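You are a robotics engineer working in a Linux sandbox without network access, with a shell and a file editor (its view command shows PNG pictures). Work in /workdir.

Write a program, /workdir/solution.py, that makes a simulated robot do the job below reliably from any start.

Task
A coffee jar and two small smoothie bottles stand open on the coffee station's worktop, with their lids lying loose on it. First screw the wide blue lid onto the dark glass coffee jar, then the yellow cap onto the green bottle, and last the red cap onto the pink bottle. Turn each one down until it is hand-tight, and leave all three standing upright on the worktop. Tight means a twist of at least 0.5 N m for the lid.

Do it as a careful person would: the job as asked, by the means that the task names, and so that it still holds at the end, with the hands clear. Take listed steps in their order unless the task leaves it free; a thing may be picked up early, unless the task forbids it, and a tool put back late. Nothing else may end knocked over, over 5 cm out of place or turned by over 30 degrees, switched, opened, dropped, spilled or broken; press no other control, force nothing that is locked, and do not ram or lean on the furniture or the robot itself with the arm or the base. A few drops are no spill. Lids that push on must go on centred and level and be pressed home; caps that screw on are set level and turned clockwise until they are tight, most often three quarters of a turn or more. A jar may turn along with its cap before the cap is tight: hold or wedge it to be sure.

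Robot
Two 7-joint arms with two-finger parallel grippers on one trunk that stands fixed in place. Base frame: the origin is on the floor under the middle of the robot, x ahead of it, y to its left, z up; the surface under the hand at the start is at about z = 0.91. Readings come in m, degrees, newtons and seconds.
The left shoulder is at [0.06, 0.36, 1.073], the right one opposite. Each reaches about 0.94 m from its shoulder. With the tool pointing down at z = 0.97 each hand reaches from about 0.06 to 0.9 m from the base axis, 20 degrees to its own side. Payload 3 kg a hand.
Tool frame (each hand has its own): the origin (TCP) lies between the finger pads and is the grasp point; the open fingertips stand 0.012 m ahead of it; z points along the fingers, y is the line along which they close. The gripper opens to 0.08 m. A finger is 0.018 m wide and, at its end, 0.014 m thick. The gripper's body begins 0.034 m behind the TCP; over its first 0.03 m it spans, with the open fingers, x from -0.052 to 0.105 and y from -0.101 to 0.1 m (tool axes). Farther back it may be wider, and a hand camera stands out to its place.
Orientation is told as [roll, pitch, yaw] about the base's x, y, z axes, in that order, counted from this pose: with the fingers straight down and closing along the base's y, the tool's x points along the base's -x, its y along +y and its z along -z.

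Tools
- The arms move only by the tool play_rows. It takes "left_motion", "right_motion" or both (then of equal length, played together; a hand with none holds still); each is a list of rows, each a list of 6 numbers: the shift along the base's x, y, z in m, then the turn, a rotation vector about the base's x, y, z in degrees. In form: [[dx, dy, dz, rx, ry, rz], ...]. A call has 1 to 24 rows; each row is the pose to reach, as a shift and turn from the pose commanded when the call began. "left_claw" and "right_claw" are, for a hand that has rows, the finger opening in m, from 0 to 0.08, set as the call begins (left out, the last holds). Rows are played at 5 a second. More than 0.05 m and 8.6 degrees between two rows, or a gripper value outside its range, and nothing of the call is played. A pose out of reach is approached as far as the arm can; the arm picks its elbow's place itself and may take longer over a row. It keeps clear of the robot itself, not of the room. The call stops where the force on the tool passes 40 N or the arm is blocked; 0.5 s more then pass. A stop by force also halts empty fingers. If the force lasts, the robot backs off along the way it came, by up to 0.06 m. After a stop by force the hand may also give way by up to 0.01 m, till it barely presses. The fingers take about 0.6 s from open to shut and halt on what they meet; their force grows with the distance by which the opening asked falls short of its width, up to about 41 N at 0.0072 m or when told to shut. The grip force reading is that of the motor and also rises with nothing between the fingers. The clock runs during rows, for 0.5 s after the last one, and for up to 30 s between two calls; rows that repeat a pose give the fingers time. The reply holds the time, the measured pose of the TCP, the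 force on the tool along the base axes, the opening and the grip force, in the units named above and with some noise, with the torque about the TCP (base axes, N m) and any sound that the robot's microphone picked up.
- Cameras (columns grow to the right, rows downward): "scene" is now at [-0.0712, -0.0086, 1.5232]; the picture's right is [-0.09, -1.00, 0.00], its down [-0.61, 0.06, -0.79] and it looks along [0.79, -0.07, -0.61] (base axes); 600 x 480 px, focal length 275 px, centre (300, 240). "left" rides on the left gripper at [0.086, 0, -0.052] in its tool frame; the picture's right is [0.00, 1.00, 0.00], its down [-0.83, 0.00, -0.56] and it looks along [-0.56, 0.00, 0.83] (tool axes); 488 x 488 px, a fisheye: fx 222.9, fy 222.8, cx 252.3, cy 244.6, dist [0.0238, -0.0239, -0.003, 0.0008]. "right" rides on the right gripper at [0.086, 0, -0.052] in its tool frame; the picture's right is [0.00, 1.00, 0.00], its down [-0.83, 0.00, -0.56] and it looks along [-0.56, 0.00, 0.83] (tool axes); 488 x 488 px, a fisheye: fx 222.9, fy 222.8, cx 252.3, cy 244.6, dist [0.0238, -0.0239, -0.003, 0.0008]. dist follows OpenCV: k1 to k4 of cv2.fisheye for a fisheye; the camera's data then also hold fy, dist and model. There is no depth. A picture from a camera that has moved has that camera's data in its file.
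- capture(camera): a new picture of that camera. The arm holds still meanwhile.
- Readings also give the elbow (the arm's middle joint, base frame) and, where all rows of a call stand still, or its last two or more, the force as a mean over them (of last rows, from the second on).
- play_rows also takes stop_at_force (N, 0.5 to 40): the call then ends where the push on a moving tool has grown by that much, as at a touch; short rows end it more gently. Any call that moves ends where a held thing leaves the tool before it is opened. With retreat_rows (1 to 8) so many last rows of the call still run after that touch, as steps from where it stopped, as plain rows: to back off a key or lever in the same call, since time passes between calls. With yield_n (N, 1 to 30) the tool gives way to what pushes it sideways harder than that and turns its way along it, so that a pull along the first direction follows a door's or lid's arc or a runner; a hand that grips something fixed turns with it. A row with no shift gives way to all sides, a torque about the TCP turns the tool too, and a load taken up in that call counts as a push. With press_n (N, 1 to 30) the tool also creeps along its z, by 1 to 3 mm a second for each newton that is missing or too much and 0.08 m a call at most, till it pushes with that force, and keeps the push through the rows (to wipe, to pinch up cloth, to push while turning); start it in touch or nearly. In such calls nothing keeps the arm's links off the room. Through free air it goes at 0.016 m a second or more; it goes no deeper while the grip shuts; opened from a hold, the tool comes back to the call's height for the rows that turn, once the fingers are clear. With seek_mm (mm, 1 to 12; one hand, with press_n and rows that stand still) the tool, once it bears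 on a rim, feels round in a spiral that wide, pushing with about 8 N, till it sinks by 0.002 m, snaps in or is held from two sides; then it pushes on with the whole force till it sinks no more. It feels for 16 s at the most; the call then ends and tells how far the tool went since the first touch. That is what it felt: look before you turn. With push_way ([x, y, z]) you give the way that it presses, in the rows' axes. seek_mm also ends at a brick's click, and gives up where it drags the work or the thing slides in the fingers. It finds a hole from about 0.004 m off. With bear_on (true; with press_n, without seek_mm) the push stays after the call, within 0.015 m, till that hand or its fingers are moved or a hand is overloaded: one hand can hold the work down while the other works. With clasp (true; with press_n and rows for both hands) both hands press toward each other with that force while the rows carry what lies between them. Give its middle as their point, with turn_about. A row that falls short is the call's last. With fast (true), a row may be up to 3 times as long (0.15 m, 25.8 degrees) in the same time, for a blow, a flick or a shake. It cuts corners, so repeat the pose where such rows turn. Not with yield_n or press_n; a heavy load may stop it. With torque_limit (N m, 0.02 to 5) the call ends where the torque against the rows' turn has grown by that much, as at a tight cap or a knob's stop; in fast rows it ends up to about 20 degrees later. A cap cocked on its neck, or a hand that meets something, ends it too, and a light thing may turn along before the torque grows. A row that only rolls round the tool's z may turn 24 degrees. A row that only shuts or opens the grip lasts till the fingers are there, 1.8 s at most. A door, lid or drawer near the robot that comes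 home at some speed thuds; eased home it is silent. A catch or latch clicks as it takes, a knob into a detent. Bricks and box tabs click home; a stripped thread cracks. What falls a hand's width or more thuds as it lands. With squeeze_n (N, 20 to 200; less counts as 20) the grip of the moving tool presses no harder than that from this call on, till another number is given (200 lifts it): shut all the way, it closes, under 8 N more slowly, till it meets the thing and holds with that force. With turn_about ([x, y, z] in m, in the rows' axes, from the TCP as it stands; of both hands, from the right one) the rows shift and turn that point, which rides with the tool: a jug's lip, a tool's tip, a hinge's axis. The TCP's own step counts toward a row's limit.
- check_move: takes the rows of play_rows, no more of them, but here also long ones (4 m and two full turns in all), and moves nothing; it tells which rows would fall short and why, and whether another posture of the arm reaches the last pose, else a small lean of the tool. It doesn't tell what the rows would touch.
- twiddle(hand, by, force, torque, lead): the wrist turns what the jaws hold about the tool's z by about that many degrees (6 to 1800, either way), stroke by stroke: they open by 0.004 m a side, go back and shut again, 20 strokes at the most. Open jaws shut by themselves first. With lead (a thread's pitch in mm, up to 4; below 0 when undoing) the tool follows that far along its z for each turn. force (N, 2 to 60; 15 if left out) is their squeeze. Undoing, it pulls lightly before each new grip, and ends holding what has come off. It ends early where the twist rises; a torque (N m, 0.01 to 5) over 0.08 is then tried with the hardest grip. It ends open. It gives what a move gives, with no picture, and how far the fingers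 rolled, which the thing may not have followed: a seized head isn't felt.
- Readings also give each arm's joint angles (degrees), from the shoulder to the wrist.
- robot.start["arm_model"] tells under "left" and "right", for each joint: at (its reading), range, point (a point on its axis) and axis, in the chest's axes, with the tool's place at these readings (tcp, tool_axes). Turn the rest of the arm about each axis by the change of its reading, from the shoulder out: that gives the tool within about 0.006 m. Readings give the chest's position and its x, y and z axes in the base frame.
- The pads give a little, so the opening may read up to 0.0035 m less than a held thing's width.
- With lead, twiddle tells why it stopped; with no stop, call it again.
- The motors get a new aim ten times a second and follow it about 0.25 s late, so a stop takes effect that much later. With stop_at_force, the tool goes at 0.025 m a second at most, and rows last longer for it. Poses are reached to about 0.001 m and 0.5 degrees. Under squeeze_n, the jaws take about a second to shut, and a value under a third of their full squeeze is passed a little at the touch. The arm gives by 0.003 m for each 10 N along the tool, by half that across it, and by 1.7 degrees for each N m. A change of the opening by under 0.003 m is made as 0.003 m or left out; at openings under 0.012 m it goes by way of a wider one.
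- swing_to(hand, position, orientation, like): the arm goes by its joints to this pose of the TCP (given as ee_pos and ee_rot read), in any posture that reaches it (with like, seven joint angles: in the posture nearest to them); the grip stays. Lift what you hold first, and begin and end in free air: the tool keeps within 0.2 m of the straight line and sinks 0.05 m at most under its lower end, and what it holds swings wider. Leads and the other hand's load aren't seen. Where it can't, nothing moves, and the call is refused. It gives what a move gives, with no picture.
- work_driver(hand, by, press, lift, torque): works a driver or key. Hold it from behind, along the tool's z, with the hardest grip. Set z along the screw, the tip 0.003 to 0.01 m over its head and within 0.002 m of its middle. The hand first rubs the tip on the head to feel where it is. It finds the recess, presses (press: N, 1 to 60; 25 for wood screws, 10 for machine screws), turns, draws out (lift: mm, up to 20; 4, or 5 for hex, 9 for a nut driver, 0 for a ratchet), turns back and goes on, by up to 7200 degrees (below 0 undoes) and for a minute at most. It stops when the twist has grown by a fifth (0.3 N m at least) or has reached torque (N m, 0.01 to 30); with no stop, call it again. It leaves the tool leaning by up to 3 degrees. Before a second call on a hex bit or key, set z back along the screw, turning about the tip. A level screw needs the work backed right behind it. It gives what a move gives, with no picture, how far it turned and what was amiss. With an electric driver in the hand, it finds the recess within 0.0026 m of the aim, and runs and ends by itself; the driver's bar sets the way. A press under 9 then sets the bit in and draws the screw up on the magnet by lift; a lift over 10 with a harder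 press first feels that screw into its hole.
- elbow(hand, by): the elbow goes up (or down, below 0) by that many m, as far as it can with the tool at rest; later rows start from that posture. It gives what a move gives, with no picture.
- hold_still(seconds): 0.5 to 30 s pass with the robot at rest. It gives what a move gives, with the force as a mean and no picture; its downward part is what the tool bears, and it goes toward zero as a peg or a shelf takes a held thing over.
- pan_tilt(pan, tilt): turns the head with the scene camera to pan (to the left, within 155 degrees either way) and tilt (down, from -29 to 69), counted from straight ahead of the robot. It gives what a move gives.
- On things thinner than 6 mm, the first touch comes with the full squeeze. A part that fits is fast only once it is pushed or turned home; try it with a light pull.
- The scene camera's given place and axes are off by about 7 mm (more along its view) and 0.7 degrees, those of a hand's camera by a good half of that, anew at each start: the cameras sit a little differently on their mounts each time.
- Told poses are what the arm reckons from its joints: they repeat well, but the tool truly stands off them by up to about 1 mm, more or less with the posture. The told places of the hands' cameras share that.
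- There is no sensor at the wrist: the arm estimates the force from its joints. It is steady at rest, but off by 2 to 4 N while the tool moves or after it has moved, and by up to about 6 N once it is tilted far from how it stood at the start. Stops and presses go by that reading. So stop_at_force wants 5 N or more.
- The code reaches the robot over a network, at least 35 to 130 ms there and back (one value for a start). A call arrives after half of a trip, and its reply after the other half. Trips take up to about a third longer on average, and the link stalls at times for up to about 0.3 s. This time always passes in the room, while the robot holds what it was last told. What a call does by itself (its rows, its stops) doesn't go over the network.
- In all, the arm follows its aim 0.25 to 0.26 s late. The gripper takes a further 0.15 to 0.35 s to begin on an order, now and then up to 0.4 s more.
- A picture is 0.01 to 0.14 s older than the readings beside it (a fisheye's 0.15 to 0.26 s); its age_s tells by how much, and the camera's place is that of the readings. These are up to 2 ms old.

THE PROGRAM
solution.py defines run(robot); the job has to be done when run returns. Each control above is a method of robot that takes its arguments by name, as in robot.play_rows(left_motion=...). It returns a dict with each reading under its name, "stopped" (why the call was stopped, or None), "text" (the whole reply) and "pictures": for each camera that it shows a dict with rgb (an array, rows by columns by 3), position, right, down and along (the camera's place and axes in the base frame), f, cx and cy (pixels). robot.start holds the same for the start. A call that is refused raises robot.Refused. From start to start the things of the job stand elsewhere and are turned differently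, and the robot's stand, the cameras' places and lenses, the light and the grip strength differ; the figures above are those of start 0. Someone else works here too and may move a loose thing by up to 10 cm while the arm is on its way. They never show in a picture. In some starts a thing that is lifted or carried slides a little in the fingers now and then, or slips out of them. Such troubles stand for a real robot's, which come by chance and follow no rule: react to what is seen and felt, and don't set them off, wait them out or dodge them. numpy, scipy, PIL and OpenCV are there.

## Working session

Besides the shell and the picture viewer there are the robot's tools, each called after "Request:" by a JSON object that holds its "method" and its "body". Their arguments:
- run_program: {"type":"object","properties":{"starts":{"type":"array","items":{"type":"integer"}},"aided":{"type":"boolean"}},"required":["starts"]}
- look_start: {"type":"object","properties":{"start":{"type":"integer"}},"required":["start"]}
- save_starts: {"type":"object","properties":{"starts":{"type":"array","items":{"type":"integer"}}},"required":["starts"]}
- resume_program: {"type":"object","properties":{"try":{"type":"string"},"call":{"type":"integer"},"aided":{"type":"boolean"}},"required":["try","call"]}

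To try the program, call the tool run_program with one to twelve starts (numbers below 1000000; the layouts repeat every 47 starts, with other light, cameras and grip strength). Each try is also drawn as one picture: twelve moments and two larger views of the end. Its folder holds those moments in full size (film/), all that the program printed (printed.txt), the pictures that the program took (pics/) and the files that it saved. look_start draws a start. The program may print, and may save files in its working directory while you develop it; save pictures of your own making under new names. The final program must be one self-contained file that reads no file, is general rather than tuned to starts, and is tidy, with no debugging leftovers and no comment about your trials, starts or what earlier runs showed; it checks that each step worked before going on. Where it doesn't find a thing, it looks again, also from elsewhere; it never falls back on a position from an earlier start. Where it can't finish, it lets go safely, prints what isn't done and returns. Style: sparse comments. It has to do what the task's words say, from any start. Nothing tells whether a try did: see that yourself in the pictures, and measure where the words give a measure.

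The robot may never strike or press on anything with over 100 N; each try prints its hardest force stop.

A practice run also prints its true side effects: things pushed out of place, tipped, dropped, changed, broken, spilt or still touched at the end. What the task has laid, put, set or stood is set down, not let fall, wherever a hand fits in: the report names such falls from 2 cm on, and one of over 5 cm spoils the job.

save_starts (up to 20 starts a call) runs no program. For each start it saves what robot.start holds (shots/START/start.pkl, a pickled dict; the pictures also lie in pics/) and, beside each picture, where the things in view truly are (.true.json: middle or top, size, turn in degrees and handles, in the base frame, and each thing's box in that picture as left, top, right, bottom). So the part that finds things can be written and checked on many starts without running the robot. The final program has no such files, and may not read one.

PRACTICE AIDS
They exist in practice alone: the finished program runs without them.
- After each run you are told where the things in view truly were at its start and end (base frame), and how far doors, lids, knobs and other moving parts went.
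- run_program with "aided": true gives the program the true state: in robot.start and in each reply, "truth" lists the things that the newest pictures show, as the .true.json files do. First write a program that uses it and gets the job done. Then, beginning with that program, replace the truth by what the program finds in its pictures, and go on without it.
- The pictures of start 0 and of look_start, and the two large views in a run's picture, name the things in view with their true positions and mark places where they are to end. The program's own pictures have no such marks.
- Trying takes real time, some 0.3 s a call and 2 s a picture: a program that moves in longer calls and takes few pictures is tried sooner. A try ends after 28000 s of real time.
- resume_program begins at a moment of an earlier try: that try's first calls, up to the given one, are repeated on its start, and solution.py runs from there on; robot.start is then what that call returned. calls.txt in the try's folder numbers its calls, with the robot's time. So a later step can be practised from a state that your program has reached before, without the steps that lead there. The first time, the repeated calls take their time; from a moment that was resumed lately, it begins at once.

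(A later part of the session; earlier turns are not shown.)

```bash
cd /workdir && wc -l dev/p_*.py && cat dev/p_0head.py
```

```text
  276 dev/p_0head.py
  130 dev/p_1view.py
  272 dev/p_2plan.py
  280 dev/p_3eyes.py
  401 dev/p_4job.py
 1359 total
"""Screws the lid onto the coffee jar and the caps onto the two smoothie bottles.

Each vessel is brought to a clear spot near the worktop's front edge. There one hand sets the cap
on and turns it, while the other holds the vessel from the side and feels the twist. In the end the
vessels are put back where they stood.
"""
import copy
import itertools
import warnings
from collections import namedtuple

import cv2
import numpy as np
from scipy import sparse
from scipy.optimize import least_squares
from scipy.sparse.csgraph import dijkstra
from scipy.spatial.transform import Rotation

TOP = 0.91
OPEN = 0.08
SIDE = {"left": 1, "right": -1}
TOOL_DOWN = np.diag([-1.0, 1.0, -1.0])
UP = np.array([0.0, 0.0, 1.0])

# tiers: stacked cylinders (radius, top); grip: height of a grip from above; width: the opening there;
# profile: (height, radius) from the bottom up. No grip puts a cap's top in the slot behind the pads, where it would wedge.
Shape = namedtuple("Shape", "tiers grip width profile")
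JAR_BODY = ((0, 0.033), (0.006, 0.0365), (0.062, 0.0367), (0.085, 0.04), (0.11, 0.04), (0.131, 0.03))
BOTTLE_BODY = ((0, 0.025), (0.004, 0.028), (0.085, 0.028), (0.12, 0.018), (0.126, 0.017), (0.127, 0.02), (0.134, 0.02))
JAR = Shape(((0.040, 0.125), (0.031, 0.163)), 0.152, 0.060, (*JAR_BODY, (0.163, 0.03)))
BOTTLE = Shape(((0.028, 0.11), (0.021, 0.148)), 0.146, 0.034, (*BOTTLE_BODY, (0.135, 0.017), (0.148, 0.017)))
LID = Shape(((0.033, 0.026),), 0.0138, 0.0652, ((0, 0.033), (0.026, 0.033)))
CAP = Shape(((0.0205, 0.015),), 0.0138, 0.0394, ((0, 0.0205), (0.015, 0.0205)))
SHUT_JAR = Shape(((0.040, 0.125), (0.033, 0.167)), 0.162, 0.0652, (*JAR_BODY, (0.14, 0.03), (0.141, 0.033), (0.167, 0.033)))
SHUT_BOTTLE = Shape(((0.028, 0.11), (0.021, 0.152)), 0.148, 0.0394, (*BOTTLE_BODY, (0.137, 0.0205), (0.152, 0.0205)))

# waist: the opening in the side grip; back: how far before the axis that grip is; sink: from the rim to the thread
Kind = namedtuple("Kind", "open shut waist back sink")
JARS = Kind(JAR, SHUT_JAR, 0.0734, 0.0072, 0.0193)
BOTTLES = Kind(BOTTLE, SHUT_BOTTLE, 0.0526, 0.007, 0.0083)

# hue: in degrees, give or take spread; saturation: at least; brightness: at most, as a share of the worktop's
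Tint = namedtuple("Tint", "hue spread saturation brightness")
DARK, GREEN, PINK = Tint(15, 16, 0.22, 0.68), Tint(75, 20, 0.4, 99), Tint(-4, 11, 0.4, 99)
BLUE, YELLOW, RED = Tint(220, 15, 0.4, 99), Tint(44, 10, 0.65, 99), Tint(2, 8, 0.65, 99)

HOLD_HEIGHT = 0.062
HOLDING_POSTURE = (25, 10, 22, 130, -125, 65, -30)
RESTING_POSTURE = (30, -10, 10, 110, 0, 80, 0)


class Setback(Exception):
    """A step did not work; the job goes on from a fresh look."""


class Stuck(Exception):
    """A hand cannot be taken away without harm."""


class Thing:
    def __init__(self, name, shape, tint):
        self.name, self.shape, self.tint, self.xy, self.home = name, shape, tint, None, None

    def at(self, xy):
        """A copy that stands there."""
        other = copy.copy(self)
        other.xy = xy
        return other

    @property
    def radius(self):
        return self.shape.tiers[0][0]

    @property
    def height(self):
        return self.shape.tiers[-1][1]


class Cap(Thing):
    upside_down = fallen = False


class Vessel(Thing):
    def __init__(self, name, kind, tint, cap):
        super().__init__(name, kind.open, tint)
        self.kind, self.cap, self.turned, self.tight = kind, cap, 0, False

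    @property
    def capped(self):
        return self.shape is self.kind.shut


def standing(vessels):
    """The vessels, and the caps that lie on the worktop."""
    return vessels + [vessel.cap for vessel in vessels if not vessel.capped]


def turn(vector):
    return cv2.Rodrigues(np.radians(np.asarray(vector, float)))[0]


def turn_between(start, end):
    return np.degrees(Rotation.from_matrix(end @ start.T).as_rotvec())


def downward(yaw, lean=0.0):
    """Fingers down; with lean they point that far away from the camera's side."""
    return turn([0, 0, yaw]) @ turn([0, -lean, 0]) @ TOOL_DOWN


def level(heading):
    """Fingers level along the heading, camera on top."""
    return downward(heading, 90) @ turn([0, 0, 180])


def unit(degrees):
    return np.stack([np.cos(np.radians(degrees)), np.sin(np.radians(degrees))], axis=-1)


def norm(vectors):
    return np.linalg.norm(vectors, axis=-1)


def above(xy, height):
    """Points at that height over the worktop."""
    xy = np.asarray(xy, float)
    return np.concatenate([xy, np.broadcast_to(TOP + height, xy.shape[:-1])[..., None]], axis=-1)


def spanned(*ends):
    """Points on the edges of a convex body with rectangular ends (x from, x to, y from, y to, z)."""
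    corners = np.array([(x, y, end[4]) for end in ends for x in end[:2] for y in end[2:4]])
    a, b = np.triu_indices(len(corners), 1)
    return np.linspace(corners[a], corners[b], 24).reshape(-1, 3)


def gripper(opening):
    """The gripper as convex parts in the tool frame."""
    inner = opening / 2
    finger = spanned((-0.009, 0.009, inner, inner + 0.014, 0.012), (-0.012, 0.012, inner, inner + 0.045, -0.034))
    body = spanned((-0.052, 0.105, -0.101, 0.101, -0.034), (-0.052, 0.105, -0.101, 0.101, -0.13))
    return [body, finger, finger * [1, -1, 1]]


class Chain:
    """Kinematics of one arm."""

    def __init__(self, start, name):
        model = start["arm_model"][name]
        chest = np.array(start["chest axes"], float).T
        origin = np.array(start["chest position"], float)
        self.zero = np.array(model["at"], float)
        self.limits = np.array(model["range"], float)
        self.points = np.array(model["point"]) @ chest.T + origin
        self.axes = np.array(model["axis"]) @ chest.T
        self.axes /= norm(self.axes)[:, None]
        self.tcp = chest @ model["tcp"] + origin
        self.tool = chest @ np.array(model["tool_axes"]).T
        self.shoulder = self.points[0]

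    def forward(self, joints):
        rot, shift, points, axes = np.eye(3), np.zeros(3), [], []
        for point, axis, angle in zip(self.points, self.axes, joints - self.zero):
            point, axis = rot @ point + shift, rot @ axis
            step = turn(axis * angle)
            rot, shift = step @ rot, step @ (shift - point) + point
            points.append(point)
            axes.append(axis)
        return rot @ self.tcp + shift, rot @ self.tool, np.array(points), np.array(axes)

    def inverse(self, pos, rot, seed, margin=8):
        joints = np.array(seed, float)
        for _ in range(80):
            tcp, tool, points, axes = self.forward(joints)
            error = np.r_[pos - tcp, 0.3 * cv2.Rodrigues(rot @ tool.T)[0].ravel()]
            if norm(error) < 5e-4:
                return joints
            jac = np.vstack([np.cross(axes, tcp - points).T, 0.3 * axes.T])
            step = np.degrees(jac.T @ np.linalg.solve(jac @ jac.T + 4e-4 * np.eye(6), error))
            joints = np.clip(joints + step * min(1, 15 / np.abs(step).max()),
                             self.limits[:, 0] + margin, self.limits[:, 1] - margin)
        return None

    def slack(self, pos, rot):
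        """How much farther the arm could stretch with the tool at these places."""
        to_flange = pos - 0.207 * rot[:, 2] - self.shoulder
        along = to_flange @ rot[:, 2]
        across = np.sqrt(np.maximum(norm(to_flange) ** 2 - along ** 2, 0))
        return 0.718 - np.hypot(along, across - 0.088)


class Hand:
    """One arm with its gripper; the readings are shared by both."""

    def __init__(self, robot, readings, name):
        self.robot, self.readings, self.name = robot, readings, name
        self.side, self.claw, self.load = SIDE[name], OPEN, None
        self.chain, self.rest = Chain(robot.start, name), above([0.45, 0.45 * self.side], 0.34)

    def read(self, what):
        return np.array(self.readings[f"{self.name}_{what}"], float)

    @property
    def pos(self):
        return self.read("ee_pos")

    @property
    def rot(self):
        return Rotation.from_euler("xyz", self.read("ee_rot"), degrees=True).as_matrix() @ TOOL_DOWN

    @property
    def width(self):
        return float(self.read("gripper_width"))

    @property
    def gripping(self):
        return self.claw == 0 and self.width > 0.02

    def play(self, rows, claw=None, **options):
        options[f"{self.name}_motion"] = np.asarray(rows, float).tolist()
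        if claw is not None:
            self.claw = options[f"{self.name}_claw"] = float(claw)
        self.readings.update(self.robot.play_rows(**options))
        return self.readings["stopped"]

    def follow(self, poses, step=0.035, claw=None, **options):
        """Goes through the poses on straight lines; returns why it was stopped, if it was."""
        rows, (pos, rot) = [], (self.pos, self.rot)
        for goal, attitude in poses:
            twist = turn_between(rot, attitude)
            count = max(1, int(np.ceil(max(norm(goal - pos) / step, norm(twist) / 7.5))))
            rows += [(pos + (goal - pos) * k / count, turn(twist * k / count) @ rot) for k in range(1, count + 1)]
            pos, rot = goal, attitude
        for part in np.array_split(np.arange(len(rows)), int(np.ceil(len(rows) / 22))):
            pos, rot, (goal, attitude) = self.pos, self.rot, rows[part[-1]]
            stopped = self.play([np.r_[rows[k][0] - pos, turn_between(rot, rows[k][1])] for k in part], claw, **options)
            if stopped:
                return stopped
            if norm(goal - self.pos) > 0.008 or norm(turn_between(self.rot, attitude)) > 4:
                return "the arm fell short"
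        return None

    def go(self, pos, rot=None, **options):
        return self.follow([(np.asarray(pos, float), self.rot if rot is None else rot)], **options)

    def feel(self, pos, rot=None, step=0.005, force=7):
        """A slow move that ends at a touch."""
        return self.go(pos, rot, step=step, stop_at_force=force)

    def settle(self, pos, rot):
        for _ in range(4):
            if norm(pos - self.pos) < 0.0004 and norm(turn_between(self.rot, rot)) < 0.3:
                break
            self.go(pos, rot)

    def grip(self, opening, **options):
        if self.play(np.zeros((4, 6)), opening, **options):
            self.play(np.zeros((4, 6)), opening, **options)
        return self.width

    def swing(self, pos, rot, seed):
        joints = self.chain.inverse(pos, rot, seed)
        if joints is None:
            raise Setback(f"the {self.name} arm has no posture for its next pose")
        with warnings.catch_warnings():
            warnings.simplefilter("ignore")
            angles = Rotation.from_matrix(rot @ TOOL_DOWN).as_euler("xyz", degrees=True)
        self.readings.update(self.robot.swing_to(hand=self.name, position=pos.tolist(), orientation=angles.tolist(),
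                                                 like=joints.tolist()))
        return self.readings["stopped"]

    def relax(self):
        """At the resting place, undoes the drift of the shoulder that long moves leave behind."""
        usual = self.chain.inverse(self.rest, TOOL_DOWN, RESTING_POSTURE)
        if abs(self.read("joint angles") - usual).max() > 30:
            self.swing(self.rest, TOOL_DOWN, RESTING_POSTURE)
```

```bash
cd /workdir && cat dev/p_4job.py
```

```text
LIGHT, HARD = 22, 200
PITCH = 0.0045
STROKE = 55
ATTEMPTS = 10
# A cap in the hand, and the place and grip with which it can be laid down
Load = namedtuple("Load", "cap xy rot")


def yaw_and_lean(rot):
    return np.degrees([np.arctan2(-rot[0, 1], rot[1, 1]), np.arccos(min(1, -rot[2, 2]))])


def facing(hand, roll):
    """Fingers level, pointing to the other hand's side."""
    return turn([0, roll, 0]) @ turn([-90 * hand.side, 0, 0]) @ TOOL_DOWN


def ensure(hand, stopped):
    if stopped:
        raise Setback(f"the {hand.name} hand was stopped: {stopped}")


class Job:
    def __init__(self, robot):
        readings = dict(robot.start)
        self.hands = [Hand(robot, readings, name) for name in SIDE]
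        self.vessels = [Vessel("coffee jar", JARS, DARK, Cap("blue lid", LID, BLUE)),
                        Vessel("green bottle", BOTTLES, GREEN, Cap("yellow cap", CAP, YELLOW)),
                        Vessel("pink bottle", BOTTLES, PINK, Cap("red cap", CAP, RED))]
        self.eyes = Eyes(robot, self.hands, self.vessels)

    def planner(self):
        return Planner(self.hands, standing(self.vessels), self.eyes.hull, self.eyes.edge)

    def other(self, hand):
        return self.hands[hand is self.hands[0]]

    def travel(self, hand, xy, rot, claw=None, height=None):
        """Takes the hand over everything to above xy, along the front of the worktop."""
        goal, front = above(xy, height or travel_height(rot)), self.eyes.edge + 0.13
        leave = above(hand.pos[:2], max(travel_height(hand.rot), hand.pos[2] - TOP))
        ends = [np.r_[min(point[0], front), point[1:]] if norm(xy - leave[:2]) > 0.03 else point for point in (leave, goal)]
        poses = [(leave, hand.rot)]
        if claw not in (None, hand.claw) and leave[2] > hand.pos[2] + 0.01:
            ensure(hand, hand.follow(poses))
        for point, angles in zip(np.linspace(*ends, 5), np.linspace(yaw_and_lean(hand.rot), yaw_and_lean(rot), 5)):
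            attitude = downward(*angles)
            poses.append((above(point[:2], max(point[2] - TOP, travel_height(attitude))), attitude))
        ensure(hand, hand.follow([*poses, (goal, rot)], claw=claw))

    def park(self, hand):
        if norm(hand.pos - hand.rest) > 0.02:
            self.travel(hand, hand.rest[:2], TOOL_DOWN, OPEN, hand.rest[2] - TOP)
        hand.relax()

    def take(self, hand, thing, rot):
        """Grips the thing from above, where it is seen to be."""
        self.park(self.other(hand))
        self.travel(hand, thing.xy, rot, wide(thing.shape))
        height = grip_height(thing.shape, rot)
        thing.xy = self.eyes.confirm(hand, thing)
        if isinstance(thing, Cap):
            if hand.feel(above(thing.xy, 0.06), rot, force=9):
                raise Setback(f"something is in the way over the {thing.name}")
            thing.xy = self.eyes.confirm(hand, thing)
        self.reach_round(hand, thing, above(thing.xy, height), rot)
        self.grasp(hand, thing, thing.shape.width, LIGHT if isinstance(thing, Cap) else HARD)
        self.T("took", hand, thing) #D

    @staticmethod
    def reach_round(hand, thing, place, rot):
        """Lowers the open fingers gently to their place."""
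        if hand.pos[2] > place[2] + 0.025:
            hand.feel(place + 0.02 * UP, rot)
        hand.feel(place, rot, step=0.004)
        if hand.pos[2] > place[2] + 0.004:
            raise Setback(f"the fingers did not get down round the {thing.name}")
        hand.settle(place, rot)

    @staticmethod
    def grasp(hand, thing, width, squeeze):
        if abs(hand.grip(0, squeeze_n=squeeze) - width) > 0.004:
            print("   width", hand.width) #D
            raise Setback(f"the {thing.name} is not well between the fingers")

    def carry(self, carry):
        """Moves a thing just clear of the worktop, so that a slip does no harm; ends early if it drags."""
        thing, hand, rot, path = carry
        self.take(hand, thing, rot)
        thing.xy, height, rest = hand.pos[:2], hand.pos[2] - TOP, hand.read("mean force")[2]
        if thing.home is None:
            thing.home = thing.xy
        hand.go(above(thing.xy, height + LIFT), rot)
        for xy in path[:1:-2][::-1]:
            stopped = hand.feel(above(xy, height + LIFT), rot, force=10)
            self.L("%.1f" % (hand.read("force")[2] - rest)) #D
            if stopped or isinstance(thing, Vessel) and hand.read("force")[2] > rest:
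                self.T("carried DRAG " + str(stopped)[:90], hand, thing) #D
                hand.go(above(thing.xy, height + LIFT), rot, step=0.004)
                break
            thing.xy = xy
        hand.feel(above(thing.xy, height - 0.0005), rot, step=0.002)
        hand.grip(wide(thing.shape))
        self.T("carried", hand, thing) #D

    def arrange(self, vessel):
        """Brings the vessel to a place where both hands have room; returns the plan for that place."""
        for _ in range(40):
            plan, first = self.planner().next_step(vessel)
            if first is None and len(plan.carry.path) < 3:
                return plan
            self.carry(first or plan.carry)
        raise Setback(f"the {vessel.name} does not get to a clear place")

    def lay_down(self, hand):
        """Lays the cap in the hand on the worktop."""
        cap, xy, rot = hand.load
        self.travel(hand, xy, rot)
        if not hand.feel(above(xy, 0.045), rot, force=9):
            hand.feel(above(xy, cap.shape.grip - 0.001), rot, step=0.003)
        cap.xy, hand.load = xy, None
        hand.grip(wide(cap.shape))

    def tip_over(self, cap):
        """If a fall has left the cap standing on its edge, pushes it over and looks around again."""
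        hand = max(self.hands, key=lambda hand: hand.side * cap.xy[1])
        for _ in range(2):
            self.travel(hand, cap.xy - [0, 0.086 * hand.side], downward(-90 * hand.side))
            axis = self.eyes.axis_of(hand, cap)
            if axis is None:
                return
        rot, start, end = self.planner().nudge(hand, cap, axis)
        self.travel(hand, start[:2], rot, 0.004)
        if not hand.feel(start, rot):
            hand.feel(end, rot, step=0.003)
        self.withdraw()
        self.eyes.survey()

    def take_off(self, vessel):
        """Takes a cap that sits loose, and maybe askew, off its vessel."""
        cap, hand = vessel.cap, max(self.hands, key=lambda hand: hand.side * vessel.xy[1])
        self.park(self.other(hand))
        self.travel(hand, vessel.xy, TOOL_DOWN, OPEN)
        self.reach_round(hand, cap, above(vessel.xy, vessel.kind.open.tiers[-1][1] + 0.009), TOOL_DOWN)
        self.grasp(hand, cap, cap.shape.width + 0.001, LIGHT)
        hand.load = Load(cap, self.planner().resting_place(hand, cap), TOOL_DOWN)
        vessel.shape = vessel.kind.open
        hand.go(above(vessel.xy, 0.21), step=0.002)
        self.lay_down(hand)

    def turn_over(self, giver):
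        """Passes the cap in the hand to the other one, which lays it down the other way up."""
        cap, taker, across = giver.load.cap, self.other(giver), np.array([0, giver.side, 0])
        load = Load(cap, self.planner().resting_place(taker, cap), TOOL_DOWN)
        meeting = above([self.eyes.edge + 0.06, 0], 0.3)
        place, rot = meeting - (2 * cap.shape.grip - cap.height) * across, facing(taker, 90)
        self.travel(giver, (meeting + 0.1 * across)[:2], TOOL_DOWN, height=0.3)
        try:
            ensure(giver, giver.go(meeting, facing(giver, 0)))
            giver.settle(meeting, facing(giver, 0))
            ensure(taker, taker.follow([(place - 0.2 * across, TOOL_DOWN), (place - 0.05 * across, rot)], claw=OPEN))
            ensure(taker, taker.feel(place, rot, force=9))
            taker.settle(place, rot)
            self.grasp(taker, cap, cap.shape.width, LIGHT)
            giver.load, taker.load = None, load
        finally:
            for hand in (giver, taker) if taker.load else (taker, giver):
                away = np.array([0, 0.06 * hand.side, 0])
                if not hand.load:
                    hand.grip(OPEN)
                hand.follow([(hand.pos + away, hand.rot), (hand.pos + 2 * away, TOOL_DOWN)])
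                if not hand.load:
                    self.park(hand)
        self.lay_down(taker)

    def seat(self, hand, vessel, rim):
        """Tries the likeliest places over the rim, till the cap in the hand sinks onto the thread."""
        sink, offsets = vessel.kind.sink, square(0.005, 0.0002)[:, :2]
        chance = prior = np.exp(-0.5 * norm(offsets / [0.0014, 0.0011]) ** 2)
        # the first touch is off the middle: it tells the rim's height even if the cap has slid in the fingers
        xy = vessel.xy + [0, 0.004]
        hand.go(above(xy, hand.pos[2] - TOP), TOOL_DOWN)
        hand.feel(above(xy, rim + 0.004), TOOL_DOWN, force=6)
        for _ in range(40):
            over = max(rim, hand.pos[2] - TOP) + 0.0025
            hand.go(above(hand.pos[:2], over), TOOL_DOWN)
            hand.settle(above(xy, over), TOOL_DOWN)
            touched = hand.gripping and hand.feel(above(xy, rim - sink - 0.011), TOOL_DOWN, step=0.0015, force=6)
            height = hand.pos[2] - TOP
            self.T("hop %s %.1f" % ((hand.pos[:2] - vessel.xy) * 1000, 1000 * (height - rim)), hand, vessel) #D
            if not (touched and hand.gripping):
                break
            if height < rim - 0.6 * sink:
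                return
            if height > rim + 0.002:
                rim, chance = height, prior
            chance = chance * (1 - 0.97 * np.exp(-(norm(vessel.xy + offsets - hand.pos[:2]) / 0.001) ** 4))
            xy = vessel.xy + offsets[chance.argmax()]
        hand.go(above(hand.pos[:2], rim + 0.01), TOOL_DOWN, step=0.002)
        raise Setback(f"the {vessel.cap.name} did not go onto the {vessel.name}")

    def set_on(self, hand, vessel, rot):
        """Fetches the cap and sets it on the vessel's thread."""
        cap = vessel.cap
        self.take(hand, cap, rot)
        hand.load, cap.fallen, rim = Load(cap, cap.xy, rot), False, vessel.height + hand.pos[2] - TOP
        if cap.upside_down:
            self.turn_over(hand)
            raise Setback(f"the {cap.name} lay upside down")
        self.travel(hand, vessel.xy, TOOL_DOWN)
        self.eyes.confirm(hand, vessel)
        self.T("over", hand, cap) #D
        self.seat(hand, vessel, rim)
        vessel.shape, hand.load = vessel.kind.shut, None
        hand.grip(wide(cap.shape))
        self.T("laid", hand, vessel) #D

    def hold(self, hand, vessel):
        """Grips the vessel from the front."""
        rot, front = level(0), np.array([self.eyes.edge - 0.06, vessel.xy[1]])
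        place = above(vessel.xy - [vessel.kind.back, 0], HOLD_HEIGHT)
        ensure(hand, hand.swing(above(front, 0.3), rot, HOLDING_POSTURE) or hand.go(above(front, 0.18), rot, claw=OPEN))
        self.eyes.confirm(hand, vessel)
        ensure(hand, hand.follow([(above(front, 0.09), rot), (above(front, HOLD_HEIGHT + 0.002), rot)])
               or hand.feel(place - [0.06, 0, -0.002], rot, force=9))
        hand.settle(place - [0.06, 0, 0], rot)
        ensure(hand, hand.feel(place, rot, step=0.004, force=8))
        hand.settle(place, rot)
        self.grasp(hand, vessel, vessel.kind.waist, HARD)
        self.T("holds", hand, vessel) #D

    def let_go(self, turner, holder, vessel):
        """Frees the holding hand while the other steadies the vessel. A finger that clings is drawn off sideways."""
        turner.go(turner.pos, TOOL_DOWN)
        self.grasp(turner, vessel.cap, vessel.cap.shape.width, LIGHT)
        place, rot, rest = holder.pos, holder.rot, holder.read("force")[1]
        holder.grip(OPEN)
        aside = np.array([0, np.copysign(1, rest - holder.read("force")[1]), 0])
        self.T("x opened pull %.1f" % (holder.read("force")[1] - rest), holder, vessel) #D
        for reach in (0.016, 0.022, 0.028, -0.016, -0.022, -0.028, 0.034, -0.034):
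            if not holder.feel(place - [0.035, 0, 0], rot, step=0.004, force=8):
                turner.grip(wide(vessel.cap.shape))
                return
            print("   CLING", reach, holder.read("force")) #D
            holder.go(place, rot)
            turner.grip(0, squeeze_n=HARD)
            holder.go(place + reach * aside, rot, step=0.004)
            self.T("x peeled", holder, vessel) #D
            holder.go(place, rot, step=0.004)
        turner.grip(OPEN)
        turner.go(turner.pos + 0.06 * UP, step=0.01)
        raise Stuck(f"the {vessel.name} clings to the {holder.name} hand")

    def back_out(self, hand):
        """Takes the holding hand back and up."""
        hand.grip(OPEN)
        front = np.array([self.eyes.edge - 0.06, hand.pos[1]])
        ensure(hand, hand.feel(np.r_[front, hand.pos[2] + 0.001], level(0), force=10) or hand.go(above(front, 0.18), level(0)))

    @staticmethod
    def stand_up(turner, holder, vessel):
        """Swings a vessel upright that the holding fingers have squeezed out and that now leans in the other hand."""
        place, rot = turner.pos, turn([0, 18, 0]) @ turner.rot
        holder.grip(OPEN)
        turner.follow([(place + 0.005 * UP, turner.rot), (place + 0.005 * UP, rot)])
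        turner.feel(place - 0.005 * UP, rot, step=0.002)
        turner.grip(OPEN)
        raise Setback(f"the {vessel.name} slipped out of the {holder.name} hand")

    def stroke(self, turner, holder, vessel):
        """Turns the cap on by one stroke; true if the holding hand felt it come to its end."""
        rest, width, twists = holder.read("ft_torque")[2], holder.width, np.zeros(1)
        turner.play([[0, 0, -0.0008, 0, 0, 0]])
        end, ended = vessel.turned + 2 * STROKE, False
        while vessel.turned < end and not ended:
            step = 10 if twists.max() < 0.25 else 3
            stopped = turner.play([[0, 0, -PITCH * part / 360, 0, 0, -part] for part in (step / 2, step)])
            if not holder.gripping:
                self.stand_up(turner, holder, vessel)
            ensure(turner, stopped)
            vessel.turned += step
            twists = np.append(twists, rest - holder.read("ft_torque")[2])
            # a stiff cap goes on a little under a firm twist, and a weak grip slips before the twist is hard
            ended = twists[-1] > 1.25 or (twists > 0.75).sum() >= 5 or (twists[:-14] > 0.5).any()
            ended = ended or holder.width < width - 0.002
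            self.L("%d:%.2f" % (vessel.turned, twists[-1])) #D
        loaded = holder.read("ft_torque")[2]
        turner.grip(wide(vessel.cap.shape))
        self.T("stroke drop %.2f" % (holder.read("ft_torque")[2] - loaded), turner, vessel.cap) #D
        return ended and twists.max() > 0.7 and holder.read("ft_torque")[2] - loaded > 0.4

    def tighten(self, turner, holder, vessel):
        """Turns the cap stroke by stroke till it is tight."""
        cap, height = vessel.cap, vessel.shape.grip + 0.0035
        self.travel(turner, vessel.xy, downward(STROKE), wide(cap.shape))
        self.reach_round(turner, cap, above(vessel.xy, height), downward(STROKE))
        while vessel.turned < 900 and not vessel.tight:
            turner.settle(above(vessel.xy, height - PITCH * min(vessel.turned, 360) / 360), downward(STROKE))
            self.grasp(turner, cap, cap.shape.width, HARD)
            vessel.tight = self.stroke(turner, holder, vessel)
        self.T("tight %.0f" % vessel.turned, turner, cap) #D
        if vessel.turned < 3 * STROKE:
            vessel.tight = False
            self.grasp(turner, cap, cap.shape.width, HARD)
            turner.go(turner.pos, downward(STROKE))
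            turner.grip(wide(cap.shape))
        if not vessel.tight:
            vessel.turned = 0

    def locate(self, hand, vessel):
        self.travel(hand, vessel.xy, downward(45 * hand.side), OPEN)
        vessel.xy = self.eyes.confirm(hand, vessel)
        self.eyes.pinpoint(hand, vessel)
        self.T("pinpoint %s" % (1000 * vessel.xy).round(1), hand, vessel) #D

    def close(self, vessel):
        if vessel.capped and vessel.turned < 2 * STROKE:
            self.take_off(vessel)
        if vessel.cap.fallen and not vessel.capped:
            self.tip_over(vessel.cap)
        plan = self.arrange(vessel)
        turner, holder = plan.turner, plan.holder
        self.park(holder)
        if not vessel.capped:
            self.locate(turner, vessel)
            self.set_on(turner, vessel, downward(plan.yaw))
        self.locate(turner, vessel)
        self.park(turner)
        self.hold(holder, vessel)
        self.tighten(turner, holder, vessel)
        self.let_go(turner, holder, vessel)
        self.park(turner)
        self.back_out(holder)
        if not vessel.tight:
            raise Setback(f"the {vessel.cap.name} does not run on its thread")
        self.eyes.confirm(holder, vessel)
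        self.withdraw()

    def put_back(self):
        """Carries the vessels back to where they stood, as near as that is safe."""
        for _ in range(20):
            cost, carry = self.planner().homeward([vessel for vessel in self.vessels if vessel.home is not None])
            print("   home", round(cost), carry and (carry.thing.name, carry.path[-1].round(3), carry.thing.home.round(3))) #D
            if carry is None:
                break
            self.carry(carry)
            self.travel(carry.hand, carry.thing.xy, carry.rot)
            carry.thing.xy = self.eyes.confirm(carry.hand, carry.thing)
        self.withdraw()

    def withdraw(self):
        """Lays down or lets go what the hands have and takes them to their resting places, the upper one first."""
        for hand in sorted(self.hands, key=lambda hand: hand.rot[2, 2]):
            if hand.rot[2, 2] > -0.5:
                if hand.pos[2] < TOP + 0.15:
                    self.back_out(hand)
                self.swing_back(hand)
            elif hand.load and hand.gripping:
                self.lay_down(hand)
            elif hand.claw == 0:
                hand.grip(min(OPEN, hand.width + 0.02))
            if hand.load:
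                hand.load.cap.fallen, hand.load = True, None
            try:
                self.park(hand)
            except Setback:
                self.swing_back(hand)

    @staticmethod
    def swing_back(hand):
        hand.go(above(hand.pos[:2], 0.3))
        ensure(hand, hand.swing(hand.rest, TOOL_DOWN, RESTING_POSTURE))

    def left(self):
        return [vessel for vessel in self.vessels if not vessel.tight]


def run(robot):
    job = Job(robot)
    for _ in range(ATTEMPTS):
        try:
            job.withdraw()
            job.eyes.survey()
            while job.left():
                job.close(job.left()[0])
            job.put_back()
            return
        except (Setback, robot.Refused) as setback:
            print("Looking again:", setback)
        except Stuck as trouble:
            print("The hands are not clear:", trouble)
            break
    else:
        try:
            job.withdraw()
        except (Setback, robot.Refused) as setback:
            print("The hands are not clear:", setback)
    undone = [f"the {vessel.cap.name} on the {vessel.name}" for vessel in job.left()]
    print("Not done:", ", ".join(undone) or "putting the vessels back")
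```

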